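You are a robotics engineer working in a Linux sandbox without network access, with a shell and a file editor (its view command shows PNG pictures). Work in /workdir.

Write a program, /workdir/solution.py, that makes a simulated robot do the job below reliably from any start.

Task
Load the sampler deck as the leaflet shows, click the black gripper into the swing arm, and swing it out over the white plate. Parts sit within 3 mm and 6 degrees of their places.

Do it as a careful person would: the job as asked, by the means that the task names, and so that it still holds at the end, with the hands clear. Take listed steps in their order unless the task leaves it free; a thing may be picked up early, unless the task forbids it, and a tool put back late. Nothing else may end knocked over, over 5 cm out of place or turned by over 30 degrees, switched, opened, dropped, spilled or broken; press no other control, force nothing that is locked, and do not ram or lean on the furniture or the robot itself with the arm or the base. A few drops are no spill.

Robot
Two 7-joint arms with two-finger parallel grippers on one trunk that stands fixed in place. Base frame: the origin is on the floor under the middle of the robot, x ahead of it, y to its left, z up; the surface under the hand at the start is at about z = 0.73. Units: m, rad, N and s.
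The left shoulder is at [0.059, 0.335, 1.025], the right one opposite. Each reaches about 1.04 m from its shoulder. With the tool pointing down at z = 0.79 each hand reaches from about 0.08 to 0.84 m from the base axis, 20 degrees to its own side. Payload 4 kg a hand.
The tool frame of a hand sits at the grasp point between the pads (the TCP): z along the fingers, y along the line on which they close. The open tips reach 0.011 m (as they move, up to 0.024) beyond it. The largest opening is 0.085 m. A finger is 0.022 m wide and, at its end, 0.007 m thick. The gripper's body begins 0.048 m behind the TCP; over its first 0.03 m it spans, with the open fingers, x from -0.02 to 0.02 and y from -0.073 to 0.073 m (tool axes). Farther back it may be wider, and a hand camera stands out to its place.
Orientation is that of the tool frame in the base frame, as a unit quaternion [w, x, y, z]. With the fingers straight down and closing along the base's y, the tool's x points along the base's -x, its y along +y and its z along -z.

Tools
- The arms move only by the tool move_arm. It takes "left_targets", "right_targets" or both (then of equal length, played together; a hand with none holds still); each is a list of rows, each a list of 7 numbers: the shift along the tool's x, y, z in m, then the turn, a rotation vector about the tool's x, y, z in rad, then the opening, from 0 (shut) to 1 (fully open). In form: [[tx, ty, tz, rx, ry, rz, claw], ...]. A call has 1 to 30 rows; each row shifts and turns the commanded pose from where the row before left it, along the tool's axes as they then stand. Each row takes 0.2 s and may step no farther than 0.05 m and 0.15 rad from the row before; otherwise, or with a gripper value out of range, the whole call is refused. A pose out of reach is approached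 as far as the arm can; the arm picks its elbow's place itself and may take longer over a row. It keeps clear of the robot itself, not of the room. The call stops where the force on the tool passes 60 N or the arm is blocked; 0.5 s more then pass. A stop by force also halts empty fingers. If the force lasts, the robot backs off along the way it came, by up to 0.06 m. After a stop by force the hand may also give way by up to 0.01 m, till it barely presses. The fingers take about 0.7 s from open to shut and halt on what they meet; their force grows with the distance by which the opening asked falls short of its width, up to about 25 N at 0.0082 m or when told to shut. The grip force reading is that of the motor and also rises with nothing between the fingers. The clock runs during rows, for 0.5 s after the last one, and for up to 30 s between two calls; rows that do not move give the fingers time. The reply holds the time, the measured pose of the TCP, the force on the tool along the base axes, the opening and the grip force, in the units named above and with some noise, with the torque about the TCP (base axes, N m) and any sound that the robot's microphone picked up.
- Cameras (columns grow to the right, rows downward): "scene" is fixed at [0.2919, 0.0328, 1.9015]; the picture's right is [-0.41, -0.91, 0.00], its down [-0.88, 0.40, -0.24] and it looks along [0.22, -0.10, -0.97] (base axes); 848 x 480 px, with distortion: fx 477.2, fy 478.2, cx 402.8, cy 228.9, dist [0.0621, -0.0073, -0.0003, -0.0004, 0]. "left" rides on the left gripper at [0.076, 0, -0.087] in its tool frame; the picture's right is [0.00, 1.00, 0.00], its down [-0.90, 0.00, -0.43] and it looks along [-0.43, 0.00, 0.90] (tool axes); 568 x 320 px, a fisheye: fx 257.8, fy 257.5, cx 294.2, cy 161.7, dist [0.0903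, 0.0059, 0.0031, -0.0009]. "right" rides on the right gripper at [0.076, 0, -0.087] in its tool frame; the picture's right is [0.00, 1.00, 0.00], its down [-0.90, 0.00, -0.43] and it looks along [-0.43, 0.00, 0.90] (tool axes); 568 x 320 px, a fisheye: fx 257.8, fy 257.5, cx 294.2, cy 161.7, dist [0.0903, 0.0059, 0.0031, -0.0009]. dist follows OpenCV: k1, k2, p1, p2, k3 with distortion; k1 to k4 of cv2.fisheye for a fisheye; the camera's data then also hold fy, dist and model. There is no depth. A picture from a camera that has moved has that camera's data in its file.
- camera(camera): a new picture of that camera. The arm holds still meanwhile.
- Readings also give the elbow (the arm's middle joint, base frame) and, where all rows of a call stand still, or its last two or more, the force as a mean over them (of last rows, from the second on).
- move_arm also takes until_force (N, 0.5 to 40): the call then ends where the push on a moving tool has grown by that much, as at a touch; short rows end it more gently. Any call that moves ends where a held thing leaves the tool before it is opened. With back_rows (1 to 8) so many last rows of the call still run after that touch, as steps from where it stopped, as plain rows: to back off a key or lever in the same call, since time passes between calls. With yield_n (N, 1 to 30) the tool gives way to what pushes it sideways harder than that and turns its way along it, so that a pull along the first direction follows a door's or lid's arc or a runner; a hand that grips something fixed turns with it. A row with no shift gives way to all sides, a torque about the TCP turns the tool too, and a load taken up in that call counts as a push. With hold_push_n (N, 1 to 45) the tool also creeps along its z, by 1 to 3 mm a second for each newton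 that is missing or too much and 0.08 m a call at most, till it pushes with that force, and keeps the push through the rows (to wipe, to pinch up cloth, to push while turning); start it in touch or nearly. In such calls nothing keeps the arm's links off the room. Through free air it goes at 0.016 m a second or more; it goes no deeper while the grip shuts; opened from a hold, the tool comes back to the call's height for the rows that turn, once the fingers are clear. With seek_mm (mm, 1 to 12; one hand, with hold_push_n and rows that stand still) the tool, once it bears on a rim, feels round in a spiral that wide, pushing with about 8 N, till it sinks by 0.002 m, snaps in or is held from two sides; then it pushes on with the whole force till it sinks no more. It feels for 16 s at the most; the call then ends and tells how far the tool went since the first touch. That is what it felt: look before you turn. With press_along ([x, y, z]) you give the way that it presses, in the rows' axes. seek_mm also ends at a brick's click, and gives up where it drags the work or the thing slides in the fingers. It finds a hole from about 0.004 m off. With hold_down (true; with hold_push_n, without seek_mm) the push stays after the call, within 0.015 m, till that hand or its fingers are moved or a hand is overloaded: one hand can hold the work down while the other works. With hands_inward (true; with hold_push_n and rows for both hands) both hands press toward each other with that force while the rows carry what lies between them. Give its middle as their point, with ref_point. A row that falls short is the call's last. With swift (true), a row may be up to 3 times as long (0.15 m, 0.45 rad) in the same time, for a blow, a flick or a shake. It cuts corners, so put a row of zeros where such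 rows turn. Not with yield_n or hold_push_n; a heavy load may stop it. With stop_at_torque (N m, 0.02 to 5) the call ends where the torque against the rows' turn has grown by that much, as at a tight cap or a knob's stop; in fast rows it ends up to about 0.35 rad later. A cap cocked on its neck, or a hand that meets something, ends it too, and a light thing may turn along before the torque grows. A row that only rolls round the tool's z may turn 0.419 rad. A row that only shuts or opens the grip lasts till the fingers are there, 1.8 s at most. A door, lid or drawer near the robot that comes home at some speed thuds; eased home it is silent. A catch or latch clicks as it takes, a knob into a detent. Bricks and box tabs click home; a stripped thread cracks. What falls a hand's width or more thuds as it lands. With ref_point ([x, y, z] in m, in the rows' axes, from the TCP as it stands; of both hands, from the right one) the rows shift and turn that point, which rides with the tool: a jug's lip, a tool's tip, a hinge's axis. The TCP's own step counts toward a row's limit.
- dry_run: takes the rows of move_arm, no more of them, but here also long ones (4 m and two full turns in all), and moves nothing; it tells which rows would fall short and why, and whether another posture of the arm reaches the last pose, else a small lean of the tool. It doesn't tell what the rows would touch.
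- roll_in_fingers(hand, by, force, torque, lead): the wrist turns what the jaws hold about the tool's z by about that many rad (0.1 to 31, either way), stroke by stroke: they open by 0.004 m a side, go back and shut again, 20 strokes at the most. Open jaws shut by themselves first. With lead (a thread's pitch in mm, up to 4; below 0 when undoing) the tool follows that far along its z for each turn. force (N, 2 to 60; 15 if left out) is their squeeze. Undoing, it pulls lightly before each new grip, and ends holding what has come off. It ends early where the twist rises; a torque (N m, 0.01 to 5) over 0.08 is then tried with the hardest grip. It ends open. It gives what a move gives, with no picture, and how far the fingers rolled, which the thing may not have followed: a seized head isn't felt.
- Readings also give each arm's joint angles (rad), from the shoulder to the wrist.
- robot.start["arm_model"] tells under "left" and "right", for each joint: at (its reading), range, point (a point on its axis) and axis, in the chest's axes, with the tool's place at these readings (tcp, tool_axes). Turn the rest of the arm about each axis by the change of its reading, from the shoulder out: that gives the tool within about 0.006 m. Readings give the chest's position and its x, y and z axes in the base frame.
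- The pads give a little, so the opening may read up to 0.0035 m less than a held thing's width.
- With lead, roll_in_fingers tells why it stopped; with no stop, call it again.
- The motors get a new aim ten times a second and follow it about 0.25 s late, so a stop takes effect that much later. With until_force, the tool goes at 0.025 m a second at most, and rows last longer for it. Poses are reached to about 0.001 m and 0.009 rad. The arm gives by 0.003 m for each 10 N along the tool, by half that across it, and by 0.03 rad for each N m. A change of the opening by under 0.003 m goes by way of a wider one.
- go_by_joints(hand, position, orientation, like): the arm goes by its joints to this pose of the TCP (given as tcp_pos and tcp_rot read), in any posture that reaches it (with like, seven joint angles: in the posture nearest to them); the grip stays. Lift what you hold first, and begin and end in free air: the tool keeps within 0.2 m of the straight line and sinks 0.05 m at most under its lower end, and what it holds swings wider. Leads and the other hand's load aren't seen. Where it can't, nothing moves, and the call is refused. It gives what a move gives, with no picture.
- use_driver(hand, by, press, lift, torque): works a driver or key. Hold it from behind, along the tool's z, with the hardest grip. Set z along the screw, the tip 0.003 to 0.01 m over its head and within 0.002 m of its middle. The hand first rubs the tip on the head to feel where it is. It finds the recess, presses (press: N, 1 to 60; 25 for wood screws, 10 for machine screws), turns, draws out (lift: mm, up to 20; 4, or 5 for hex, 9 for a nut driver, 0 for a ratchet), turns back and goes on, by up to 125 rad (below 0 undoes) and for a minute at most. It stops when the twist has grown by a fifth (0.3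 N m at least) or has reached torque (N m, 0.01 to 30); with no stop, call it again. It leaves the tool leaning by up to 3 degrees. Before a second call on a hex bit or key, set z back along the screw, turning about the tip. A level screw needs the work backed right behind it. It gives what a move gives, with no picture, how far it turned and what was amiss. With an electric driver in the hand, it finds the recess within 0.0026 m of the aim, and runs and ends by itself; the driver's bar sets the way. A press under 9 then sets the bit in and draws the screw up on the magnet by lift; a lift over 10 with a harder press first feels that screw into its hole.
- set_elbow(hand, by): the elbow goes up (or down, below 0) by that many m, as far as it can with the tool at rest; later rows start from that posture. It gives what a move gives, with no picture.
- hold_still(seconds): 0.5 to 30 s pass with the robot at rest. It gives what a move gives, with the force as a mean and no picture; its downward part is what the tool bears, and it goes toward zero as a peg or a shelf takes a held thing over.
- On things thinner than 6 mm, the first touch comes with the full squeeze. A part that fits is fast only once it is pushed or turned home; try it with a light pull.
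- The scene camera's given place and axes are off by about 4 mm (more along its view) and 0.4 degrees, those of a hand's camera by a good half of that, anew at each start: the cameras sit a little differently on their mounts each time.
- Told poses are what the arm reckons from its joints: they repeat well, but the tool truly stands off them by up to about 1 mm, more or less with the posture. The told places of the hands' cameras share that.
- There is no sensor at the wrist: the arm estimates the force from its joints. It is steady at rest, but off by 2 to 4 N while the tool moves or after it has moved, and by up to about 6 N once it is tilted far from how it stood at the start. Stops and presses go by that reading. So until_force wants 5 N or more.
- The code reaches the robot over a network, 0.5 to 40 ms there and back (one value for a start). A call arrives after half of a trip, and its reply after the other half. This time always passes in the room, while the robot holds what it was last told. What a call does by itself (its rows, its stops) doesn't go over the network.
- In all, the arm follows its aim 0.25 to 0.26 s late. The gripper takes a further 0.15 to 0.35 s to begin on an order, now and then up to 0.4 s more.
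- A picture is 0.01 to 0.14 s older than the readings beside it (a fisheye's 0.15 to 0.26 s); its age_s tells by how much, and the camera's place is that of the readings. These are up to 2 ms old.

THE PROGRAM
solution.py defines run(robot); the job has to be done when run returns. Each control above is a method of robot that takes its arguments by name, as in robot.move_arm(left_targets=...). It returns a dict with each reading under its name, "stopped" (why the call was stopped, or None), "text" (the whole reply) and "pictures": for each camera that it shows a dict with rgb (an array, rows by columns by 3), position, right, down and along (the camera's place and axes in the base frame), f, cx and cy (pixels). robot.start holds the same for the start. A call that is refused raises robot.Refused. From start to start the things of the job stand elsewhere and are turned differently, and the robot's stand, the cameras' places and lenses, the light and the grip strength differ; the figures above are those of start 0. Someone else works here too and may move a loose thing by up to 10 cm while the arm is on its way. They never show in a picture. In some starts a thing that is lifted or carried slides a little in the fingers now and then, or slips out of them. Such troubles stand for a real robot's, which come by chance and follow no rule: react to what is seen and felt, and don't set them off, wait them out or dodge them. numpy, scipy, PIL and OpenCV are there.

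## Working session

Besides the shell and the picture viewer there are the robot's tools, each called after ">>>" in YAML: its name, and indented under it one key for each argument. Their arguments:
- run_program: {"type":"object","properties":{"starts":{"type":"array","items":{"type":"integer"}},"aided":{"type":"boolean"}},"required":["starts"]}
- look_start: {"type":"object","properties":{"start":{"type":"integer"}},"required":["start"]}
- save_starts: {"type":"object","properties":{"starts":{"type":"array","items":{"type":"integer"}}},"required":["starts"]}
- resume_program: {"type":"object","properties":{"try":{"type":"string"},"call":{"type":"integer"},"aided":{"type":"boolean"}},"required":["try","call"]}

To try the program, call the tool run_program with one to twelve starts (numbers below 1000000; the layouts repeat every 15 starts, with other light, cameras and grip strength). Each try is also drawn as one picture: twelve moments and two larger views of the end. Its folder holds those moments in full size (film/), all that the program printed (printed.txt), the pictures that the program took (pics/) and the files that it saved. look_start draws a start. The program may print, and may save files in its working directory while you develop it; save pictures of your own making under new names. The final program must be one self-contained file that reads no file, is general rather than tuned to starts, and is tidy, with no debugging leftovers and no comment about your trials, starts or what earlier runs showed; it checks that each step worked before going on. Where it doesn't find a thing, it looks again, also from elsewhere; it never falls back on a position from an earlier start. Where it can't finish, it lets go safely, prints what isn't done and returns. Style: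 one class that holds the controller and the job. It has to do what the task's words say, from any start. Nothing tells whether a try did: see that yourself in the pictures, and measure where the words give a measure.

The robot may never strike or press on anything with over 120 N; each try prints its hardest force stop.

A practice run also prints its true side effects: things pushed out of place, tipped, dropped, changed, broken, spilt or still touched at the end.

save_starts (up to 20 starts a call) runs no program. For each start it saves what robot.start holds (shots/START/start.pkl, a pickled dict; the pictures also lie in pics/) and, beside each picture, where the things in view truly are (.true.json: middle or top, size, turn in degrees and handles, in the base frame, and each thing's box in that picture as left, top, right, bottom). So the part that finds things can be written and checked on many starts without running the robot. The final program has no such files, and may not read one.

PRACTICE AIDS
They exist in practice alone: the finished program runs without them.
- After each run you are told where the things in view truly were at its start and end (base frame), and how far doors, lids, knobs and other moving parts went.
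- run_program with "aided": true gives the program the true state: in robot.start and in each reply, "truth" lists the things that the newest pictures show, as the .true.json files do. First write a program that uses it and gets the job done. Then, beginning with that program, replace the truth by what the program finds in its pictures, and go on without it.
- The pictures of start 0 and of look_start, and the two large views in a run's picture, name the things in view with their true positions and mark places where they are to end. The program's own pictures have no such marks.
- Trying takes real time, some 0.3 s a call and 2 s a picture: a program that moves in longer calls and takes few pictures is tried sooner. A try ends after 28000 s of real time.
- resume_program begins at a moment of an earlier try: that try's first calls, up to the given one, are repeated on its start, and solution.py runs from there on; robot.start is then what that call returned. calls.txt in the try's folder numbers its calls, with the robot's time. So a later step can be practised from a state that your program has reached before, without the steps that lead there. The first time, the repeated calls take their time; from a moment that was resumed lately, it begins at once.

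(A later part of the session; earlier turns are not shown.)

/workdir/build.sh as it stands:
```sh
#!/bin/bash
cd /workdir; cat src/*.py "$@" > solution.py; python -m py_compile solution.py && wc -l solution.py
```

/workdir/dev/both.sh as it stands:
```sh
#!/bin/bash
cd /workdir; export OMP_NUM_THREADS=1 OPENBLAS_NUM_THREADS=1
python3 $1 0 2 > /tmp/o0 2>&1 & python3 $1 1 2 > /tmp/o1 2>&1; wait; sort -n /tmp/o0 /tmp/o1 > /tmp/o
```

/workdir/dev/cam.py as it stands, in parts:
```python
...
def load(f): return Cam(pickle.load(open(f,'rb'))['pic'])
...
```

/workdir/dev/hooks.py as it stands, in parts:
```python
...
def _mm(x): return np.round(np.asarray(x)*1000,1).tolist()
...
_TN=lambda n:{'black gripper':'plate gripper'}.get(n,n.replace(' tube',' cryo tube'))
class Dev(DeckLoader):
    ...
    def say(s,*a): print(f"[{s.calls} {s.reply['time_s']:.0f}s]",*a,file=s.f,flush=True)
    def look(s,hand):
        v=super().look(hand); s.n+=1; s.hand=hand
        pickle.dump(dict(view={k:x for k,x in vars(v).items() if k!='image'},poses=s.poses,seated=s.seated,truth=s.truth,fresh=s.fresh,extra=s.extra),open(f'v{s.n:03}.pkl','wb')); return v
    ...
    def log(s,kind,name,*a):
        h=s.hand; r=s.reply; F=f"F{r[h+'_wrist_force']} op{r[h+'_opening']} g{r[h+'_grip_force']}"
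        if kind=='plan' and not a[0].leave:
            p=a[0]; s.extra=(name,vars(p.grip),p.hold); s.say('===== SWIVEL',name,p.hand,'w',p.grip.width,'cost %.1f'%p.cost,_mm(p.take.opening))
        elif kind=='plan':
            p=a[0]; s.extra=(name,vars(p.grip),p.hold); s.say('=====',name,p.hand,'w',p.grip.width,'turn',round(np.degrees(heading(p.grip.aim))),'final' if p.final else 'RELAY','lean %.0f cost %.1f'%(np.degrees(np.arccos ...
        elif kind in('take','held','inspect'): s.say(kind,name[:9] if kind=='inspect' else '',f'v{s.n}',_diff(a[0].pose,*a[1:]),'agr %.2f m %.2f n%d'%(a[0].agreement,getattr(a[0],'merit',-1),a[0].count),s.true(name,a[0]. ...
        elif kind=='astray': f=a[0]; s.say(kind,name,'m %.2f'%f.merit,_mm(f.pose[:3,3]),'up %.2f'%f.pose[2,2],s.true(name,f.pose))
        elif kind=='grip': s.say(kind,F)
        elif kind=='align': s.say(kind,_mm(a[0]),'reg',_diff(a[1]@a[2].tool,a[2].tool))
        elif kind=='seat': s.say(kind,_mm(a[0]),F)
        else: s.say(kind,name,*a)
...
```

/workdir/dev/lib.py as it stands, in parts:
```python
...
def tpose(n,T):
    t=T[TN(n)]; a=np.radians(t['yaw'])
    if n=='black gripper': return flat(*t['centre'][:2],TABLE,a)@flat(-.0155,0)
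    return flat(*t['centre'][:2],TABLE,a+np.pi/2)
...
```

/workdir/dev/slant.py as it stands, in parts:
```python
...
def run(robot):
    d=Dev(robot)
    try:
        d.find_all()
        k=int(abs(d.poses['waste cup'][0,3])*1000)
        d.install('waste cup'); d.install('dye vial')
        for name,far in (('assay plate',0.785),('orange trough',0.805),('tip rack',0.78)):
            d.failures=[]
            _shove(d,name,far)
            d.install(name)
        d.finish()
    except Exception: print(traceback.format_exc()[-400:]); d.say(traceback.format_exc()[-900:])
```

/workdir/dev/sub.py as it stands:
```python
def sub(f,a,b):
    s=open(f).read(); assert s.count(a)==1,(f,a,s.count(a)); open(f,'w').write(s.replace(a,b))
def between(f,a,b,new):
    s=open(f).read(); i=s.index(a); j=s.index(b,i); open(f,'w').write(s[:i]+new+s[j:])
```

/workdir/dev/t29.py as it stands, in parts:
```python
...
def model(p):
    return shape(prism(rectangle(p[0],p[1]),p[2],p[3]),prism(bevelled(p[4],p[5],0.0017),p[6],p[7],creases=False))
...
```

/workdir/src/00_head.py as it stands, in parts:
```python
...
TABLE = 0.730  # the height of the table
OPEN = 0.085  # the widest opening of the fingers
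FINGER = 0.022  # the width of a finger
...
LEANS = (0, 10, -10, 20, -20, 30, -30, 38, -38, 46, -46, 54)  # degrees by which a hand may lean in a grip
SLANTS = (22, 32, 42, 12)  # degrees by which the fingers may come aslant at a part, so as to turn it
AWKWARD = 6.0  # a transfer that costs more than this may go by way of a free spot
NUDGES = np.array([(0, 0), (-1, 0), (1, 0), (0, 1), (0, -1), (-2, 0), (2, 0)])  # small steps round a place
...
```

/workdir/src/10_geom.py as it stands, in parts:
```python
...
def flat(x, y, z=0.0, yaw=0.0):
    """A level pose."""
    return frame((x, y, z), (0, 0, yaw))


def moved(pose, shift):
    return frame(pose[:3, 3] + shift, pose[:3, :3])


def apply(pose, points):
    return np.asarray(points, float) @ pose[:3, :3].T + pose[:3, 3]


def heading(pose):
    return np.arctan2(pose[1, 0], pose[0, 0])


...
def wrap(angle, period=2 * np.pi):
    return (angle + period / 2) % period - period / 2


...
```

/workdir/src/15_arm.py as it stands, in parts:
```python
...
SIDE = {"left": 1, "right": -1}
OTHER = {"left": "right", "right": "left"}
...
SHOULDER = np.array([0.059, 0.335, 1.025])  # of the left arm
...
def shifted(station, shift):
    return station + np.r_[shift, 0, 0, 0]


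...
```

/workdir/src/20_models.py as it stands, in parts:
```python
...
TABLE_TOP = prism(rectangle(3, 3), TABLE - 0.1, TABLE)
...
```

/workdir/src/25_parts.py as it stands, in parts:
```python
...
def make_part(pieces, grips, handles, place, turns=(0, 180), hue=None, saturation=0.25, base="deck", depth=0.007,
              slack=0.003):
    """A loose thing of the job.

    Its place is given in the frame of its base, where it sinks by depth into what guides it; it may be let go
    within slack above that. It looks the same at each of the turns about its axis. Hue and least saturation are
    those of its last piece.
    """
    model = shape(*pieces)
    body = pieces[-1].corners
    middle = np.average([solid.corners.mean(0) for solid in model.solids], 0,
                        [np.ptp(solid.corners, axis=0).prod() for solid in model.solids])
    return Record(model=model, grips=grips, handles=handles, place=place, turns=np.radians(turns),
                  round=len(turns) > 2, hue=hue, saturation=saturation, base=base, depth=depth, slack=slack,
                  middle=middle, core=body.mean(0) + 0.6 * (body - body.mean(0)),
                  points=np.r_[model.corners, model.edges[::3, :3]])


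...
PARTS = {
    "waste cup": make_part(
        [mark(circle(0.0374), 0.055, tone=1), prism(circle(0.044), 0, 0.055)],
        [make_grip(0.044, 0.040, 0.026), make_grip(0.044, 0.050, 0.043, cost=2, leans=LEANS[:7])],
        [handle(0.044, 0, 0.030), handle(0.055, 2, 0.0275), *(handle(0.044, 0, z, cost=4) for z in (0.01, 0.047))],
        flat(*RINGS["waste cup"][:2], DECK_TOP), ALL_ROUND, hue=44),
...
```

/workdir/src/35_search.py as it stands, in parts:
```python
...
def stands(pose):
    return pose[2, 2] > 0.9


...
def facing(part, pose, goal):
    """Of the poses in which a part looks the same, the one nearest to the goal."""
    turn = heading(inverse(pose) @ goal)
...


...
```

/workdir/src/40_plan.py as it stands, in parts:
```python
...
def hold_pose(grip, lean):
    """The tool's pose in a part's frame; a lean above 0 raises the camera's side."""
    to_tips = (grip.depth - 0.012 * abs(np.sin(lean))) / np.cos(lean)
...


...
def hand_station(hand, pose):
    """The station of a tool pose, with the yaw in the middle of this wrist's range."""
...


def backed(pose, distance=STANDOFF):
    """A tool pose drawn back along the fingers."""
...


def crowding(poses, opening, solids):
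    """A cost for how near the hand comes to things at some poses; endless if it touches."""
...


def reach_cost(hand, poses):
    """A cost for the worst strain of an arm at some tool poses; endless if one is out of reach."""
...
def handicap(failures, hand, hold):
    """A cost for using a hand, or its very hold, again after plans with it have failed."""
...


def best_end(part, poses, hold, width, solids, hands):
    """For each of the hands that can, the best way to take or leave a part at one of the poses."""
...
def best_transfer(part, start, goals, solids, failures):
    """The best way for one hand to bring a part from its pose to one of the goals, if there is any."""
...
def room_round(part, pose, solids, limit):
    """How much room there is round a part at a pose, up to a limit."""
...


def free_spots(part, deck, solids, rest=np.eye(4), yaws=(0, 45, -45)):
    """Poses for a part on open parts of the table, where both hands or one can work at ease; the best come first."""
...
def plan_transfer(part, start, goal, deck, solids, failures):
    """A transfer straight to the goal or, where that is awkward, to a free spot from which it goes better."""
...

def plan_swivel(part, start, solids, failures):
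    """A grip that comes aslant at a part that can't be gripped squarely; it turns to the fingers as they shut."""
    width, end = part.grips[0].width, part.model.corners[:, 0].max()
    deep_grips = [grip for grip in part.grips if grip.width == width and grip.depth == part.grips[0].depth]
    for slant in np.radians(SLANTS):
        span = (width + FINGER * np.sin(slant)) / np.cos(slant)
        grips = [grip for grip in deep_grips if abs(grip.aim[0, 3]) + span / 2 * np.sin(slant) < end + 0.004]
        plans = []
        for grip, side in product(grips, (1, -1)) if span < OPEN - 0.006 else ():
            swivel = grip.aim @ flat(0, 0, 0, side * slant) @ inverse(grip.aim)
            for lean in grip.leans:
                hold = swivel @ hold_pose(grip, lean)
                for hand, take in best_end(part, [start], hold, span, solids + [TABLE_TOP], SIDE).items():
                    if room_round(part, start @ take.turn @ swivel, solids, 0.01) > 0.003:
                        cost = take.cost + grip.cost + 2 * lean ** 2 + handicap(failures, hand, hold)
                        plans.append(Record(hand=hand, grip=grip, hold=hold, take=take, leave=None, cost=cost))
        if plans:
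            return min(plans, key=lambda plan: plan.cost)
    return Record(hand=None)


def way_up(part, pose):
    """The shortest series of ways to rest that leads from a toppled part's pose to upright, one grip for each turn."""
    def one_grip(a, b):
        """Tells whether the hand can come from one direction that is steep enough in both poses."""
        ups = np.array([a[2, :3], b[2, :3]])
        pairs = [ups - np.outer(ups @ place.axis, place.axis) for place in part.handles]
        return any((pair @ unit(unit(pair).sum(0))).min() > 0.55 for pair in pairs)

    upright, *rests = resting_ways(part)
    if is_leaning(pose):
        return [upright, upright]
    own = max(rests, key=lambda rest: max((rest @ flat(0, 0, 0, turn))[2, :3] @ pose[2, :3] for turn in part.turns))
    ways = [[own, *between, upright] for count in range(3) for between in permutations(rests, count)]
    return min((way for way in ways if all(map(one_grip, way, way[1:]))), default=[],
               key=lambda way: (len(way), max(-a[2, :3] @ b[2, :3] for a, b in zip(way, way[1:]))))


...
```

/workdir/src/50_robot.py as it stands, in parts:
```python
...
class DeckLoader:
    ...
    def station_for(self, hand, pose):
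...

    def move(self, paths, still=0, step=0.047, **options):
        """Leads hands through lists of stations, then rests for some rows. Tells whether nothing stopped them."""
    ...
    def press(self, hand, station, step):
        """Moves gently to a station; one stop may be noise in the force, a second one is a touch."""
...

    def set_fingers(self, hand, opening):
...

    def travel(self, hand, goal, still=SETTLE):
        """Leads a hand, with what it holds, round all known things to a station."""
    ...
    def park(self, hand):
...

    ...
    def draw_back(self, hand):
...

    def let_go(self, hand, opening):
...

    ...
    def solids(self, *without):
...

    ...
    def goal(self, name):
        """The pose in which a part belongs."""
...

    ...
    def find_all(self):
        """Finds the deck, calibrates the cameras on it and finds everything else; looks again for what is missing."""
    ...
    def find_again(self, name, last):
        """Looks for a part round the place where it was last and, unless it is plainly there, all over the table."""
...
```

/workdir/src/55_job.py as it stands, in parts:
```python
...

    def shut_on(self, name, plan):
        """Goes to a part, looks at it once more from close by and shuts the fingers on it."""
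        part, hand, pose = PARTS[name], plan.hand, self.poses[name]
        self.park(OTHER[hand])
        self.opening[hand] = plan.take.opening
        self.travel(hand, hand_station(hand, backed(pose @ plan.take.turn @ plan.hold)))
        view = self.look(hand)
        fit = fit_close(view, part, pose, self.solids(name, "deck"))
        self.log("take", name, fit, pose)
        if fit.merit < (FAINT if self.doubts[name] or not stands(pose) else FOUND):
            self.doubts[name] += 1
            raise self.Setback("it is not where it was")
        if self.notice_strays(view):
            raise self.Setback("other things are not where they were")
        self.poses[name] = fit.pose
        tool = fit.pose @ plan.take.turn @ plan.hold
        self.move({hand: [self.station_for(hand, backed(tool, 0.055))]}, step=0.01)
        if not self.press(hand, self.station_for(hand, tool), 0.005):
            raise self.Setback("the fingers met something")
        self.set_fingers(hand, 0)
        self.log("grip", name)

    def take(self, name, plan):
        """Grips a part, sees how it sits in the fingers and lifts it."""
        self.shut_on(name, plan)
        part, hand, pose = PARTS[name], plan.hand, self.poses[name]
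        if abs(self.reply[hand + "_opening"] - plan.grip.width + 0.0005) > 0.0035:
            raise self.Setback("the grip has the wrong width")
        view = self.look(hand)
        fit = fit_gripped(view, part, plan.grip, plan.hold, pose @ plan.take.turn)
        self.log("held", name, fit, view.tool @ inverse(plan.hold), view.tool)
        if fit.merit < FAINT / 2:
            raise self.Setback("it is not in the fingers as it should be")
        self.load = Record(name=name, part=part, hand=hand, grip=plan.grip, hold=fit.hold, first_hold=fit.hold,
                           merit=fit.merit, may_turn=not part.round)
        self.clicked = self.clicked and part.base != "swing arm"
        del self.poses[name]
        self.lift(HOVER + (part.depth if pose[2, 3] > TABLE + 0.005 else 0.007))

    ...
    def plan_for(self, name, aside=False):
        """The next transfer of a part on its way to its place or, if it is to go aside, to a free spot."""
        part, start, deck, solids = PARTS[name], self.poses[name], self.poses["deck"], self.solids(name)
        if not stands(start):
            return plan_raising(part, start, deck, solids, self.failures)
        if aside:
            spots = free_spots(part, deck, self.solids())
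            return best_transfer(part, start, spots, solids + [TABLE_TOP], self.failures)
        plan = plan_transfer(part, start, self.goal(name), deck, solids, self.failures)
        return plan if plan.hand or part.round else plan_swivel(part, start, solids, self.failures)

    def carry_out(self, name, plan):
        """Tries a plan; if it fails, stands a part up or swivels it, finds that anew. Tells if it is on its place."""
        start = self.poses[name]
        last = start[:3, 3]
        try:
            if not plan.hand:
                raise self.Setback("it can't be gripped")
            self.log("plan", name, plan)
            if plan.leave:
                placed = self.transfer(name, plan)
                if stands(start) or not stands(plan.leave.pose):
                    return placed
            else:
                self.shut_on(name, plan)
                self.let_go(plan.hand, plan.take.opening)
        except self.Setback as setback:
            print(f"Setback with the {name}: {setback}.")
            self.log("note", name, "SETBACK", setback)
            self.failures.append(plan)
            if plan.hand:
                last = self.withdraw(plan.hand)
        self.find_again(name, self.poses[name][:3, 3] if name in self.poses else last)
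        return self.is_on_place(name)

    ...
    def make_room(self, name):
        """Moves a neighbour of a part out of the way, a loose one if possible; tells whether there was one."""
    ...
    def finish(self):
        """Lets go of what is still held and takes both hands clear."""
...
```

```bash
cd /workdir && cat > dev/hook_test.py <<'EOF'


def _draw(d,name,share,lean,length=0.06):
    part=PARTS[name]; start=d.poses[name]; solids=d.solids(name); plans=[]
    for grip in [g for g in part.grips[:5] if abs(g.cost-3*share)<.01]:
        for side in (1,-1):
            hook=Record(width=0,depth=grip.depth,aim=grip.aim@flat(0,grip.width/2+0.032,0,side*np.pi/2))
            hold=hold_pose(hook,-side*np.radians(lean))
            if hold[1,2]<0: hold=hold_pose(hook,side*np.radians(lean))
            for turn in part.turns:
                one=Record(**{**vars(part),'turns':[turn]})
                for hand,take in best_end(one,[start],hold,0,solids+[TABLE_TOP],SIDE).items():
                    pose=start@take.turn; pull=-(length+0.015)*pose[:3,1]
                    cost=take.cost+crowding([moved(pose@hold,pull*k) for k in (.5,1)],take.opening,solids)+reach_cost(hand,[moved(pose@hold,pull)])
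                    if min(room_round(part,moved(pose,pull*k),solids,.02) for k in (.3,.6,.9))>0.004 and cost<np.inf:
                        plans.append(Record(hand=hand,hold=hold,take=take,cost=cost,pull=pull))
    if not plans: d.say('no plan',name,share,lean); return
    plan=min(plans,key=lambda p:p.cost); hand=plan.hand
    d.park(OTHER[hand]); d.opening[hand]=plan.take.opening
    tool=start@plan.take.turn@plan.hold
    d.travel(hand,hand_station(hand,backed(tool)))
    d.press(hand,d.station_for(hand,tool),0.005)
    ok=d.press(hand,shifted(d.station[hand],plan.pull),0.005); d.log('grip',name); d.look(hand); t=d.fresh.get(_TN(name))
    d.move({hand:[shifted(d.station[hand],-0.15*plan.pull)]},step=0.005); d.draw_back(hand)
    d.find_again(name,start[:3,3])
    e=inverse(start@plan.take.turn)@facing(part,d.poses[name],start@plan.take.turn)
    d.say('######',name,'share',share,'lean',lean,'arrived',ok,'tilt while',t and t['tilt'],'moved',_mm(e[:3,3]),'turned %.0f'%np.degrees(heading(e)),'up %.2f'%e[2,2])
def run(robot):
    d=Dev(robot)
    try:
        d.find_all()
        for name in ('assay plate','orange trough','blue trough','tip rack','tube block'):
            for share,lean in ((1,30),(0,20)) if name!='blue trough' else ((1,20),(0,30)):
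                try:
                    if stands(d.poses[name]): _draw(d,name,share,lean)
                except d.Setback as s: d.say('SETBACK',s)
        d.finish()
    except Exception: print(traceback.format_exc()[-400:]); d.say(traceback.format_exc()[-900:])
EOF
./build.sh dev/hooks.py dev/hook_test.py
```

```text
2008 solution.py
```

>>> run_program:
  starts: [4,9,10]
  aided: true

```text
start 4: the program ran to its end; ended at 177 s after 78 calls; force stops 0; side effects: none; picture: runs/048_start4/film.png
truly, at the start (base frame, m): tip rack middle [0.595, 0.398, 0.757], turned 5.0 degrees; tube block middle [0.439, 0.052, 0.745], turned 104.0 degrees; blue trough middle [0.762, 0.142, 0.751], turned -171.0 degrees; orange trough middle [0.451, 0.257, 0.751], turned -169.0 degrees; assay plate middle [0.723, -0.374, 0.739], turned -148.0 degrees; plate cover middle [0.672, -0.257, 0.741], turned -85.0 degrees; dye vial middle [0.597, -0.333, 0.761], turned 6.0 degrees; waste cup middle [0.831, -0.305, 0.757], turned 79.0 degrees; red cryo tube middle [0.64, 0.207, 0.762], turned -97.0 degrees; yellow cryo tube middle [0.722, 0.388, 0.762], turned 88.0 degrees; green cryo tube middle [0.669, 0.333, 0.762], turned -142.0 degrees; purple cryo tube middle [0.882, 0.226, 0.762], turned -64.0 degrees; plate gripper middle [0.494, -0.353, 0.782], turned -146.0 degrees; swing arm middle [0.705, -0.15, 0.849], turned to 0.0 degrees (shut 0.0, open 90.0); cryo tube stand middle [0.79, 0.275, 0.742], turned -90.0 degrees; roller middle [0.545, -0.451, 0.742], turned -90.0 degrees
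truly, at the end (base frame, m): tube block middle [0.415, 0.056, 0.745], turned 136.0 degrees; blue trough middle [0.762, 0.142, 0.751], turned -171.0 degrees; orange trough middle [0.509, 0.268, 0.751], turned -169.0 degrees; assay plate middle [0.723, -0.374, 0.739], turned -148.0 degrees; plate cover middle [0.672, -0.257, 0.741], turned -85.0 degrees; dye vial middle [0.597, -0.333, 0.761], turned 6.0 degrees; waste cup middle [0.831, -0.305, 0.757], turned 79.0 degrees; red cryo tube middle [0.64, 0.207, 0.762], turned -97.0 degrees; yellow cryo tube middle [0.722, 0.388, 0.762], turned 88.0 degrees; green cryo tube middle [0.669, 0.333, 0.762], turned -142.0 degrees; purple cryo tube middle [0.882, 0.226, 0.762], turned -64.0 degrees; plate gripper middle [0.494, -0.353, 0.782], turned -146.0 degrees; blue fitting middle [0.411, 0.568, 0.736], turned 0.0 degrees; yellow fitting middle [0.374, 0.58, 0.736], turned 0.0 degrees; green fitting middle [0.448, 0.58, 0.736], turned 0.0 degrees; white fitting middle [0.337, 0.568, 0.736], turned 0.0 degrees
truly, parts that move: swing arm turns from 0 (shut) to 90 (open) degrees: 0 at the start, 0 to 0 on the way, 0 at the end

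start 9: the program ran to its end; ended at 147 s after 65 calls; force stops 0; side effects: none; picture: runs/048_start9/film.png
truly, at the start (base frame, m): tip rack middle [0.368, 0.121, 0.757], turned -71.0 degrees; tube block middle [0.616, 0.373, 0.745], turned 177.0 degrees; blue trough middle [0.448, 0.299, 0.751], turned 19.0 degrees; orange trough middle [0.786, 0.457, 0.751], turned 138.0 degrees; assay plate middle [0.583, -0.295, 0.739], turned -74.0 degrees; plate cover middle [0.647, -0.199, 0.741], turned -85.0 degrees; dye vial middle [0.367, -0.298, 0.761], turned 27.0 degrees; waste cup middle [0.824, -0.259, 0.757], turned -82.0 degrees; red cryo tube middle [0.696, 0.14, 0.762], turned 127.0 degrees; yellow cryo tube middle [0.528, 0.281, 0.762], turned 143.0 degrees; green cryo tube middle [0.859, 0.286, 0.762], turned 169.0 degrees; purple cryo tube middle [0.634, 0.233, 0.762], turned 41.0 degrees; plate gripper middle [0.38, -0.122, 0.782], turned -73.0 degrees; swing arm middle [0.655, -0.1, 0.849], turned to 0.0 degrees (shut 0.0, open 90.0); cryo tube stand middle [0.74, 0.325, 0.742], turned -90.0 degrees; roller middle [0.495, -0.401, 0.742], turned -90.0 degrees
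truly, at the end (base frame, m): tip rack middle [0.362, 0.018, 0.757], turned -103.0 degrees; tube block middle [0.674, 0.369, 0.745], turned 177.0 degrees; blue trough middle [0.448, 0.299, 0.751], turned 19.0 degrees; orange trough middle [0.786, 0.457, 0.751], turned 138.0 degrees; assay plate middle [0.583, -0.295, 0.739], turned -74.0 degrees; plate cover middle [0.647, -0.199, 0.741], turned -85.0 degrees; dye vial middle [0.367, -0.298, 0.761], turned 27.0 degrees; waste cup middle [0.824, -0.259, 0.757], turned -82.0 degrees; red cryo tube middle [0.696, 0.14, 0.762], turned 127.0 degrees; yellow cryo tube middle [0.528, 0.281, 0.762], turned 143.0 degrees; green cryo tube middle [0.859, 0.286, 0.762], turned 169.0 degrees; purple cryo tube middle [0.634, 0.233, 0.762], turned 41.0 degrees; plate gripper middle [0.38, -0.122, 0.782], turned -73.0 degrees; green fitting middle [0.398, 0.63, 0.736], turned 0.0 degrees; blue fitting middle [0.361, 0.618, 0.736], turned 0.0 degrees; roller middle [0.495, -0.485, 0.742], turned -90.0 degrees
truly, parts that move: swing arm turns from 0 (shut) to 90 (open) degrees: 0 at the start, 0 to 0 on the way, 0 at the end

start 10: the program ran to its end; ended at 179 s after 80 calls; force stops 0; side effects: none; picture: runs/048_start10/film.png
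truly, at the start (base frame, m): tip rack middle [0.5, 0.181, 0.757], turned 40.0 degrees; tube block middle [0.407, -0.03, 0.745], turned -2.0 degrees; blue trough middle [0.752, 0.263, 0.751], turned 89.0 degrees; orange trough middle [0.603, 0.103, 0.751], turned -178.0 degrees; assay plate middle [0.752, -0.493, 0.739], turned -105.0 degrees; plate cover middle [0.901, -0.474, 0.741], turned 10.0 degrees; dye vial middle [0.521, -0.49, 0.761], turned -151.0 degrees; waste cup middle [0.689, -0.39, 0.757], turned -14.0 degrees; red cryo tube middle [0.479, -0.062, 0.762], turned -52.0 degrees; yellow cryo tube middle [0.965, 0.161, 0.762], turned -171.0 degrees; green cryo tube middle [0.717, 0.204, 0.762], turned -75.0 degrees; purple cryo tube middle [0.759, 0.154, 0.762], turned 122.0 degrees; plate gripper middle [0.47, -0.143, 0.782], turned 105.0 degrees; swing arm middle [0.755, -0.3, 0.849], turned to 0.0 degrees (shut 0.0, open 90.0); blue fitting middle [0.461, 0.418, 0.736], turned 0.0 degrees; white fitting middle [0.387, 0.418, 0.736], turned 0.0 degrees
truly, at the end (base frame, m): tip rack middle [0.518, 0.167, 0.757], turned 10.0 degrees; tube block middle [0.419, -0.007, 0.745], turned 31.0 degrees; blue trough middle [0.752, 0.263, 0.751], turned 89.0 degrees; orange trough middle [0.603, 0.103, 0.751], turned -178.0 degrees; assay plate middle [0.752, -0.493, 0.739], turned -105.0 degrees; plate cover middle [0.901, -0.474, 0.741], turned 10.0 degrees; dye vial middle [0.521, -0.49, 0.761], turned -151.0 degrees; waste cup middle [0.689, -0.39, 0.757], turned -14.0 degrees; red cryo tube middle [0.479, -0.062, 0.762], turned -52.0 degrees; yellow cryo tube middle [0.965, 0.161, 0.762], turned -171.0 degrees; green cryo tube middle [0.717,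 0.204, 0.762], turned -75.0 degrees; purple cryo tube middle [0.759, 0.154, 0.762], turned 122.0 degrees; plate gripper middle [0.47, -0.143, 0.782], turned 105.0 degrees; yellow fitting middle [0.424, 0.43, 0.736], turned 0.0 degrees; red fitting middle [0.35, 0.43, 0.736], turned 0.0 degrees; white fitting middle [0.387, 0.418, 0.736], turned 0.0 degrees
truly, parts that move: swing arm turns from 0 (shut) to 90 (open) degrees: 0 at the start, 0 to 0 on the way, 0 at the end
```

```bash
cd /workdir && cp dev/final_041.py solution.py; for s in 4 9 10; do echo "--- $s"; grep "######\|SETBACK\|no plan\|STOP\|\] grip\|Error" runs/048_start$s/log.txt | cut -c1-170; done
```

```text
--- 4
[26 32s] no plan assay plate 1 30
[26 32s] no plan assay plate 0 20
[26 32s] no plan orange trough 1 30
[30 60s] grip F[0.8, -1.0, 0.2] op0.0852 g0.1
[39 75s] ###### orange trough share 0 lean 20 arrived True tilt while 0 moved [-1.5, -59.2, -1.0] turned 0 up 1.00
[39 75s] no plan blue trough 1 20
[39 75s] no plan blue trough 0 30
[39 75s] no plan tip rack 1 30
[42 87s] grip F[-0.4, -0.9, 1.4] op0.0063 g0.0
[51 101s] ###### tip rack share 0 lean 20 arrived True tilt while 0 moved [-0.3, -58.3, -0.4] turned -0 up 1.00
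[54 120s] grip F[-1.2, 0.3, -0.8] op0.0156 g0.0
[63 133s] ###### tube block share 1 lean 30 arrived True tilt while 0 moved [6.9, -36.8, -0.6] turned 33 up 1.00
[67 152s] grip F[0.6, 0.3, 0.9] op0.0852 g0.1
[77 170s] ###### tube block share 0 lean 20 arrived True tilt while 0 moved [-0.1, -54.9, -4.5] turned -1 up 1.00
--- 9
[26 32s] no plan assay plate 1 30
[26 32s] no plan assay plate 0 20
[26 32s] no plan orange trough 1 30
[26 32s] no plan orange trough 0 20
[26 32s] no plan blue trough 1 20
[26 32s] no plan blue trough 0 30
[30 62s] grip F[1.1, 0.1, -0.9] op0.0852 g0.0
[39 75s] ###### tip rack share 1 lean 30 arrived True tilt while 0 moved [-9.0, -46.3, -0.4] turned -31 up 1.00
[43 96s] grip F[1.0, -0.1, 1.3] op0.0068 g0.0
[52 110s] ###### tip rack share 0 lean 20 arrived True tilt while 0 moved [-1.0, -58.7, -0.2] turned -0 up 1.00
[52 110s] no plan tube block 1 30
[55 128s] grip F[-1.6, -0.2, 1.0] op0.016 g0.1
[64 142s] ###### tube block share 0 lean 20 arrived True tilt while 0 moved [-0.3, -58.1, -0.5] turned 0 up 1.00
--- 10
[26 32s] no plan assay plate 1 30
[26 32s] no plan assay plate 0 20
[26 32s] no plan orange trough 1 30
[26 32s] no plan orange trough 0 20
[26 32s] no plan blue trough 1 20
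[26 32s] no plan blue trough 0 30
[30 64s] grip F[-1.0, 0.3, -1.9] op0.0852 g0.0
[39 78s] ###### tip rack share 1 lean 30 arrived True tilt while 0 moved [-8.5, -46.0, 0.0] turned -30 up 1.00
[42 90s] grip F[-0.9, -0.1, -0.5] op0.0056 g0.0
[51 104s] ###### tip rack share 0 lean 20 arrived True tilt while 0 moved [-0.7, -58.8, 0.0] turned -0 up 1.00
[55 120s] grip F[-0.6, -1.1, 0.3] op0.0848 g0.0
[65 136s] ###### tube block share 1 lean 30 arrived True tilt while 0 moved [7.7, -39.1, -1.7] turned 33 up 1.00
[69 155s] grip F[-1.1, 1.4, 3.3] op0.0848 g0.1
[79 174s] ###### tube block share 0 lean 20 arrived True tilt while 0 moved [-0.2, -59.4, 1.5] turned 0 up 1.00
```

```bash
cd /workdir && mkdir -p dev/src_swivel && cp src/*.py dev/src_swivel/ && cat > dev/draw_plan.py <<'EOF'
PULL=0.06
def remoteness(pose):
    """How far a thing is from the nearer shoulder, seen from above."""
    return np.hypot(pose[0, 3] - SHOULDER[0], abs(pose[1, 3]) - SHOULDER[1])


def plan_drawing(part, start, solids, failures):
    """Fingers set behind a long part that is too far off to be gripped, and a pull that draws it nearer and round."""
    best, plans = part.grips[0], []
    grips = [grip for grip in part.grips if (grip.width, grip.depth) == (best.width, best.depth)]
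    for grip, side, lean, length in product(grips, (1, -1), np.radians((20, 30, 38, 46)), (0.06, 0.035)):
        back = grip.aim @ flat(0, grip.width / 2)
        hook = Record(width=0, depth=grip.depth, aim=back @ flat(0, BEHIND, 0, side * np.pi / 2))
        hold = hold_pose(hook, side * lean)
        for hand, take in best_end(part, [start], hold, 0, solids + [TABLE_TOP], SIDE).items():
            pose = start @ take.turn
            tools = [pose @ flat(0, -way - 0.015) @ hold for way in (length / 2, length)]
            drawn = [pose @ back @ flat(0, -way, 0, -230 * way * back[0, 3]) @ inverse(back) for way in (length / 2, length)]
            gain = remoteness(start) - remoteness(drawn[-1])
            cost = (take.cost + crowding(tools, take.opening, solids) + reach_cost(hand, tools) + 2 * lean ** 2
                    - 100 * gain + handicap(failures, hand, hold))
            if gain > 0.01 and cost < np.inf and min(room_round(part, pose, solids, 0.01) for pose in drawn) > 0.004:
                plans.append(Record(hand=hand, grip=grip, hold=hold, take=take, leave=None, length=length, cost=cost, drawn=drawn[-1]))
    return min(plans, key=lambda plan: plan.cost, default=Record(hand=None))
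BEHIND=0.032
EOF
cat > dev/t51.py <<'EOF'
exec(open('/workdir/dev/lib.py').read())
if 'plan_drawing' not in globals(): exec(open('/workdir/dev/draw_plan.py').read())
base=[]
for s in range(15):
    d=pickle.load(open(f'/workdir/set/{s}.pkl','rb')); base.append((d['deck'],{n:tpose(n,d['truth']) for n in PARTS}))
C=pickle.load(open('/workdir/dev/drops.pkl','rb')); FIX={}
for s,n,p in C: FIX.setdefault(s,{k:p[k] for k in ('deck','leaflet','swing arm')})
print('#',hold_pose(Record(width=0,depth=.01,aim=flat(0,0,0,np.pi/2)),.5)[:3,2])
def solve(L,n,mode):
    L=Record(**vars(L)); M=object.__new__(DeckLoader); M.poses=dict(L.poses); M.seated=list(L.seated); M.failures=[]; P=PARTS[n]; out=''
    M.carry_out=lambda o,p:M.poses.__setitem__(o,p.leave.pose)
    for go in range(7):
        start=M.poses[n]; S=M.solids(n)
        if plan_transfer(P,start,M.goal(n),M.poses['deck'],S,[]).hand: return out+'.'
        for m in mode:
            plan=(plan_drawing if m=='d' else plan_swivel)(P,start,S,[])
            if plan.hand: break
        if plan.hand and m=='d':
            M.poses[n]=plan.drawn; out+='d'
        elif plan.hand:
            y=plan.hold[:2,1]; sw=wrap(np.arctan2(y[1],y[0])-np.pi/2,np.pi); sw-=np.sign(sw)*np.radians(7)*(plan.grip.width>.04)
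            M.poses[n]=start@plan.take.turn@plan.grip.aim@flat(0,0,0,sw)@inverse(plan.grip.aim); out+='s'
        elif M.make_room(n): out+='r'
        else: break
    return out+'X'
for seed in range(int(sys.argv[1]),int(os.environ.get('N',40)),2):
    rng=np.random.default_rng(seed); s=seed%15; L=object.__new__(DeckLoader); L.poses={**FIX[s],**base[s][1]}; L.seated=[]; L.failures=[]
    n=['assay plate','orange trough','assay plate','tip rack','tube block','assay plate','plate cover'][seed%7]; P=PARTS[n]
    for m in PARTS:
        if m==n: break
        L.poses[m]=L.goal(m); L.seated.append(m)
    for tries in range(400):
        right='plate' in n
        xy=apply(L.poses['deck'],(rng.uniform(.1,.3),rng.uniform(-.42,-.28) if right else rng.uniform(.14,.44),0))[:2]
        v=xy-(0.059,np.sign(xy[1])*.335); pose=flat(*xy,TABLE,np.arctan2(v[1],v[0])+np.pi/2+rng.uniform(-.45,.45)+(rng.uniform(0,3) if 'cover' in n else 0))
        if .72<np.linalg.norm(v)<.86 and room_round(P,pose,L.solids(n),.05)>.014 and not best_transfer(P,pose,free_spots(P,L.poses['deck'],L.solids(n))[:4],L.solids(n)+[TABLE_TOP],[]).hand: break
    else: continue
    L.poses[n]=pose; t0=time.time()
    print(seed,n,'r %.3f'%np.linalg.norm(v),np.round(apply(inverse(L.poses['deck']),pose[:3,3])[:2],2),[solve(L,n,m) for m in os.environ.get('MODES','s,d').split(',')],'%.0fs'%(time.time()-t0),flush=True)
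EOF
N=42 timeout 570 dev/both.sh dev/t51.py; sort -n /tmp/o0 /tmp/o1
```

```text
# [-0.     -0.4794 -0.8776]
# [-0.     -0.4794 -0.8776]
0 assay plate r 0.800 [ 0.23 -0.38] ['s.', 'X'] 7s
1 orange trough r 0.808 [0.29 0.36] ['s.', 'X'] 4s
2 assay plate r 0.787 [ 0.27 -0.33] ['ss.', 'rX'] 11s
3 tip rack r 0.848 [0.28 0.32] ['rX', 'rX'] 9s
4 tube block r 0.856 [0.29 0.29] ['s.', 'rX'] 9s
5 assay plate r 0.795 [ 0.26 -0.31] ['X', 'X'] 4s
6 plate cover r 0.807 [ 0.24 -0.4 ] ['s.', 'X'] 11s
7 assay plate r 0.800 [ 0.28 -0.33] ['rX', 'rX'] 8s
8 orange trough r 0.774 [0.26 0.4 ] ['s.', 'rrX'] 10s
9 assay plate r 0.791 [ 0.27 -0.38] ['ss.', 'X'] 6s
10 tip rack r 0.852 [0.23 0.39] ['rX', 'rX'] 9s
11 tube block r 0.814 [0.28 0.27] ['rs.', 'rrX'] 28s
12 assay plate r 0.812 [ 0.27 -0.36] ['ss.', 'X'] 10s
13 plate cover r 0.815 [ 0.29 -0.41] ['s.', 'X'] 10s
14 assay plate r 0.806 [ 0.27 -0.37] ['ss.', 'X'] 7s
15 orange trough r 0.805 [0.24 0.38] ['s.', 'rX'] 9s
16 assay plate r 0.792 [ 0.27 -0.3 ] ['s.', 'X'] 6s
17 tip rack r 0.800 [0.28 0.38] ['s.', 'rX'] 10s
18 tube block r 0.799 [0.23 0.31] ['rX', 'rX'] 9s
19 assay plate r 0.822 [ 0.26 -0.34] ['X', 'X'] 3s
20 plate cover r 0.815 [ 0.29 -0.4 ] ['s.', 'X'] 10s
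21 assay plate r 0.805 [ 0.24 -0.39] ['X', 'X'] 3s
22 orange trough r 0.788 [0.27 0.39] ['s.', 'X'] 4s
23 assay plate r 0.785 [ 0.27 -0.29] ['X', 'X'] 4s
24 tip rack r 0.782 [0.26 0.35] ['ss.', 'rX'] 9s
25 tube block r 0.854 [0.24 0.43] ['s.', 'rX'] 7s
26 assay plate r 0.762 [ 0.23 -0.4 ] ['ss.', 'X'] 6s
27 plate cover r 0.836 [ 0.3  -0.37] ['s.', 'X'] 13s
28 assay plate r 0.780 [ 0.26 -0.37] ['s.', 'X'] 7s
29 orange trough r 0.817 [0.3 0.4] ['s.', 'X'] 5s
30 assay plate r 0.792 [ 0.22 -0.38] ['ss.', 'X'] 8s
31 tip rack r 0.786 [0.27 0.34] ['ss.', 'rX'] 11s
32 tube block r 0.811 [0.29 0.34] ['s.', 'rX'] 10s
33 assay plate r 0.857 [ 0.29 -0.36] ['rX', 'rX'] 10s
34 plate cover r 0.859 [ 0.29 -0.4 ] ['s.', 'X'] 6s
35 assay plate r 0.815 [ 0.28 -0.31] ['ss.', 'X'] 8s
36 orange trough r 0.801 [0.23 0.42] ['s.', 'X'] 4s
37 assay plate r 0.796 [ 0.28 -0.32] ['rss.', 'rX'] 24s
38 tip rack r 0.765 [0.25 0.34] ['s.', 'rX'] 8s
39 tube block r 0.813 [0.3  0.36] ['s.', 'rrX'] 11s
40 assay plate r 0.788 [ 0.15 -0.38] ['ss.', 'rX'] 10s
41 plate cover r 0.805 [ 0.28 -0.37] ['s.', 'X'] 13s
```

```bash
cd /workdir && sed -i 's/hold_pose(hook, side \* lean)/hold_pose(hook, -side * lean)/' dev/draw_plan.py && MODES=d N=42 timeout 570 dev/both.sh dev/t51.py; sort -n /tmp/o0 /tmp/o1
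```

```text
# [-0.     -0.4794 -0.8776]
# [-0.     -0.4794 -0.8776]
0 assay plate r 0.800 [ 0.23 -0.38] ['d.'] 2s
1 orange trough r 0.808 [0.29 0.36] ['X'] 2s
2 assay plate r 0.787 [ 0.27 -0.33] ['drd.'] 7s
3 tip rack r 0.848 [0.28 0.32] ['rX'] 4s
4 tube block r 0.856 [0.29 0.29] ['d.'] 2s
5 assay plate r 0.795 [ 0.26 -0.31] ['d.'] 2s
6 plate cover r 0.807 [ 0.24 -0.4 ] ['X'] 5s
7 assay plate r 0.800 [ 0.28 -0.33] ['rdd.'] 5s
8 orange trough r 0.774 [0.26 0.4 ] ['d.'] 5s
9 assay plate r 0.791 [ 0.27 -0.38] ['dd.'] 4s
10 tip rack r 0.852 [0.23 0.39] ['rX'] 4s
11 tube block r 0.814 [0.28 0.27] ['rdrdX'] 26s
12 assay plate r 0.812 [ 0.27 -0.36] ['dX'] 4s
13 plate cover r 0.815 [ 0.29 -0.41] ['X'] 4s
14 assay plate r 0.806 [ 0.27 -0.37] ['dd.'] 4s
15 orange trough r 0.805 [0.24 0.38] ['rX'] 6s
16 assay plate r 0.792 [ 0.27 -0.3 ] ['d.'] 2s
17 tip rack r 0.800 [0.28 0.38] ['drd.'] 10s
18 tube block r 0.799 [0.23 0.31] ['rX'] 4s
19 assay plate r 0.822 [ 0.26 -0.34] ['dd.'] 4s
20 plate cover r 0.815 [ 0.29 -0.4 ] ['X'] 4s
21 assay plate r 0.805 [ 0.24 -0.39] ['dd.'] 4s
22 orange trough r 0.788 [0.27 0.39] ['d.'] 2s
23 assay plate r 0.785 [ 0.27 -0.29] ['dd.'] 4s
24 tip rack r 0.782 [0.26 0.35] ['d.'] 2s
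25 tube block r 0.854 [0.24 0.43] ['drX'] 6s
26 assay plate r 0.762 [ 0.23 -0.4 ] ['d.'] 2s
27 plate cover r 0.836 [ 0.3  -0.37] ['X'] 5s
28 assay plate r 0.780 [ 0.26 -0.37] ['d.'] 2s
29 orange trough r 0.817 [0.3 0.4] ['X'] 2s
30 assay plate r 0.792 [ 0.22 -0.38] ['dd.'] 4s
31 tip rack r 0.786 [0.27 0.34] ['drrX'] 14s
32 tube block r 0.811 [0.29 0.34] ['d.'] 2s
33 assay plate r 0.857 [ 0.29 -0.36] ['rdd.'] 7s
34 plate cover r 0.859 [ 0.29 -0.4 ] ['X'] 2s
35 assay plate r 0.815 [ 0.28 -0.31] ['d.'] 2s
36 orange trough r 0.801 [0.23 0.42] ['X'] 2s
37 assay plate r 0.796 [ 0.28 -0.32] ['rd.'] 4s
38 tip rack r 0.765 [0.25 0.34] ['drX'] 7s
39 tube block r 0.813 [0.3  0.36] ['d.'] 2s
40 assay plate r 0.788 [ 0.15 -0.38] ['dd.'] 4s
41 plate cover r 0.805 [ 0.28 -0.37] ['X'] 7s
```

```bash
cd /workdir && cat > /tmp/e.py <<'EOF'
exec(open('dev/sub.py').read())
f='src/40_plan.py'
between(f,"def plan_swivel","def way_up",'''def deep_grips(part):
    """The grips that hold a part as its best one does, in its middle or toward an end."""
    return [grip for grip in part.grips if (grip.width, grip.depth) == (part.grips[0].width, part.grips[0].depth)]


def plan_swivel(part, start, solids, failures):
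    """A grip that comes aslant at a part that can't be gripped squarely; it turns to the fingers as they shut."""
    width, end = part.grips[0].width, part.model.corners[:, 0].max()
    for slant in np.radians(SLANTS):
        span = (width + FINGER * np.sin(slant)) / np.cos(slant)
        grips = [grip for grip in deep_grips(part) if abs(grip.aim[0, 3]) + span / 2 * np.sin(slant) < end + 0.004]
        plans = []
        for grip, side, lean in product(grips, (1, -1), np.radians(LEANS)) if span < OPEN - 0.006 else ():
            swivel = grip.aim @ flat(0, 0, 0, side * slant) @ inverse(grip.aim)
            hold = swivel @ hold_pose(grip, lean)
            for hand, take in best_end(part, [start], hold, span, solids + [TABLE_TOP], SIDE).items():
                if room_round(part, start @ take.turn @ swivel, solids, 0.01) > 0.003:
                    cost = take.cost + grip.cost + 2 * lean ** 2 + handicap(failures, hand, hold)
                    plans.append(Record(hand=hand, grip=grip, hold=hold, take=take, leave=None, pull=0, cost=cost))
        if plans:
            return min(plans, key=lambda plan: plan.cost)
    return Record(hand=None)


def remoteness(pose):
    """How far a thing is from the nearer shoulder, seen from above."""
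    return np.hypot(pose[0, 3] - SHOULDER[0], abs(pose[1, 3]) - SHOULDER[1])


def plan_drawing(part, start, solids, failures):
    """Fingers set behind a part that is too far off to be gripped, and a pull that draws it nearer and round."""
    plans = []
    for grip, side, lean in product(deep_grips(part), (1, -1), np.radians(LEANS[3::2])):
        back = grip.aim @ flat(0, grip.width / 2)
        hook = Record(width=0, depth=grip.depth, aim=back @ flat(0, 0.032, 0, side * np.pi / 2))
        hold = hold_pose(hook, -side * lean)
        takes = best_end(part, [start], hold, 0, solids + [TABLE_TOP], SIDE) if remoteness(start) > 0.7 else {}
        for (hand, take), pull in product(takes.items(), PULLS):
            pose, ways = start @ take.turn, (pull / 2, pull)
            tools = [pose @ flat(0, -way) @ hold for way in ways]
            drawn = [pose @ back @ flat(0, -0.8 * way, 0, -180 * way * back[0, 3]) @ inverse(back) for way in ways]
            gain = remoteness(start) - remoteness(drawn[-1])
            cost = (take.cost + crowding(tools, take.opening, solids) + reach_cost(hand, tools) + 2 * lean ** 2
                    - 100 * gain + handicap(failures, hand, hold))
            if gain > 0.01 and cost < np.inf and min(room_round(part, pose, solids, 0.01) for pose in drawn) > 0.004:
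                plans.append(Record(hand=hand, grip=grip, hold=hold, take=take, leave=None, pull=pull, cost=cost))
    return min(plans, key=lambda plan: plan.cost, default=Record(hand=None))


''')
f='src/00_head.py'
sub(f,'''AWKWARD =''','''PULLS = (0.075, 0.05)  # how far the fingers may pull to draw a part nearer
AWKWARD =''')
f='src/25_parts.py'
sub(f,'''                  round=len(turns) > 2, hue=hue, saturation=saturation, base=base, depth=depth, slack=slack,
                  middle=middle, core''','''                  round=len(turns) > 2, long=len(turns) == 2, hue=hue, saturation=saturation, base=base, depth=depth,
                  slack=slack, middle=middle, core''')
f='src/55_job.py'
sub(f,'''        return plan if plan.hand or part.round else plan_swivel(part, start, solids, self.failures)
''','''        for planner in (plan_swivel, plan_drawing):
            if part.long and not plan.hand:
                plan = planner(part, start, solids, self.failures)
        return plan
''')
sub(f,'''        """The next transfer of a part on its way to its place or, if it is to go aside, to a free spot."""''','''        """The next step of a part on its way to its place or, if it is to go aside, to a free spot."""''')
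sub(f,'''    def shut_on(self, name, plan):
        """Goes to a part, looks at it once more from close by and shuts the fingers on it."""
''','''    def reach_for(self, name, plan):
        """Goes to a part, looks at it once more from close by and sets the fingers to it."""
''')
sub(f,'''        self.set_fingers(hand, 0)
        self.log("grip", name)

    def take(''','''
    def coax(self, name, plan):
        """Draws a part over the table or, if the plan has no pull, swivels it by shutting the fingers."""
        hand = plan.hand
        self.reach_for(name, plan)
        if plan.pull:
            backward = (self.poses[name] @ plan.take.turn)[:3, 1]
            self.press(hand, shifted(self.station[hand], -plan.pull * backward), 0.005)
            self.move({hand: [shifted(self.station[hand], 0.01 * backward)]}, step=0.005)
        else:
            self.set_fingers(hand, 0)
        self.log("grip", name)
        self.let_go(hand, plan.take.opening)

    def take(''')
sub(f,'''        self.shut_on(name, plan)
        part, hand, pose = PARTS[name], plan.hand, self.poses[name]
''','''        self.reach_for(name, plan)
        part, hand, pose = PARTS[name], plan.hand, self.poses[name]
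        self.set_fingers(hand, 0)
        self.log("grip", name)
''')
sub(f,'''                self.shut_on(name, plan)
                self.let_go(plan.hand, plan.take.opening)
''','''                self.coax(name, plan)
''')
sub(f,"stands a part up or swivels it,","stands a part up or coaxes it,")
f='dev/hooks.py'
sub(f,"s.say('===== SWIVEL',name,","s.say('===== DRAW %.3f'%p.pull if p.pull else '===== SWIVEL',name,'along %.3f'%p.grip.aim[0,3],")
f='dev/t51.py'
sub(f,"M.poses[n]=plan.drawn;","back=plan.grip.aim@flat(0,plan.grip.width/2); M.poses[n]=start@plan.take.turn@back@flat(0,-.8*plan.pull,0,-180*plan.pull*back[0,3])@inverse(back);")
between('dev/slant.py',"        for name,far in","            d.failures","        for name,far in (('assay plate',0.80),('tip rack',0.785)):\n")
EOF
python /tmp/e.py && MODES=sd N=42 timeout 570 dev/both.sh dev/t51.py; sort -n /tmp/o0 /tmp/o1 | cut -c1-70; ./build.sh dev/hooks.py dev/slant.py
```

```text
# [-0.     -0.4794 -0.8776]
# [-0.     -0.4794 -0.8776]
0 assay plate r 0.800 [ 0.23 -0.38] ['s.'] 5s
1 orange trough r 0.808 [0.29 0.36] ['s.'] 2s
2 assay plate r 0.787 [ 0.27 -0.33] ['ss.'] 6s
3 tip rack r 0.848 [0.28 0.32] ['rX'] 5s
4 tube block r 0.856 [0.29 0.29] ['s.'] 3s
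5 assay plate r 0.795 [ 0.26 -0.31] ['d.'] 2s
6 plate cover r 0.807 [ 0.24 -0.4 ] ['s.'] 5s
7 assay plate r 0.800 [ 0.28 -0.33] ['rds.'] 7s
8 orange trough r 0.774 [0.26 0.4 ] ['s.'] 2s
9 assay plate r 0.791 [ 0.27 -0.38] ['ss.'] 4s
10 tip rack r 0.852 [0.23 0.39] ['rX'] 5s
11 tube block r 0.814 [0.28 0.27] ['rs.'] 11s
12 assay plate r 0.812 [ 0.27 -0.36] ['ss.'] 8s
13 plate cover r 0.815 [ 0.29 -0.41] ['s.'] 6s
14 assay plate r 0.806 [ 0.27 -0.37] ['ss.'] 5s
15 orange trough r 0.805 [0.24 0.38] ['s.'] 3s
16 assay plate r 0.792 [ 0.27 -0.3 ] ['s.'] 4s
17 tip rack r 0.800 [0.28 0.38] ['s.'] 3s
18 tube block r 0.799 [0.23 0.31] ['rX'] 5s
19 assay plate r 0.822 [ 0.26 -0.34] ['ds.'] 4s
20 plate cover r 0.815 [ 0.29 -0.4 ] ['s.'] 6s
21 assay plate r 0.805 [ 0.24 -0.39] ['ds.'] 4s
22 orange trough r 0.788 [0.27 0.39] ['s.'] 2s
23 assay plate r 0.785 [ 0.27 -0.29] ['ds.'] 4s
24 tip rack r 0.782 [0.26 0.35] ['ss.'] 4s
25 tube block r 0.854 [0.24 0.43] ['s.'] 3s
26 assay plate r 0.762 [ 0.23 -0.4 ] ['ss.'] 4s
27 plate cover r 0.836 [ 0.3  -0.37] ['s.'] 8s
28 assay plate r 0.780 [ 0.26 -0.37] ['s.'] 4s
29 orange trough r 0.817 [0.3 0.4] ['s.'] 3s
30 assay plate r 0.792 [ 0.22 -0.38] ['ss.'] 6s
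31 tip rack r 0.786 [0.27 0.34] ['ss.'] 4s
32 tube block r 0.811 [0.29 0.34] ['s.'] 2s
33 assay plate r 0.857 [ 0.29 -0.36] ['rds.'] 9s
34 plate cover r 0.859 [ 0.29 -0.4 ] ['s.'] 4s
35 assay plate r 0.815 [ 0.28 -0.31] ['ss.'] 6s
36 orange trough r 0.801 [0.23 0.42] ['s.'] 2s
37 assay plate r 0.796 [ 0.28 -0.32] ['rss.'] 19s
38 tip rack r 0.765 [0.25 0.34] ['s.'] 3s
39 tube block r 0.813 [0.3  0.36] ['s.'] 3s
40 assay plate r 0.788 [ 0.15 -0.38] ['ss.'] 7s
41 plate cover r 0.805 [ 0.28 -0.37] ['s.'] 7s
2052 solution.py
```

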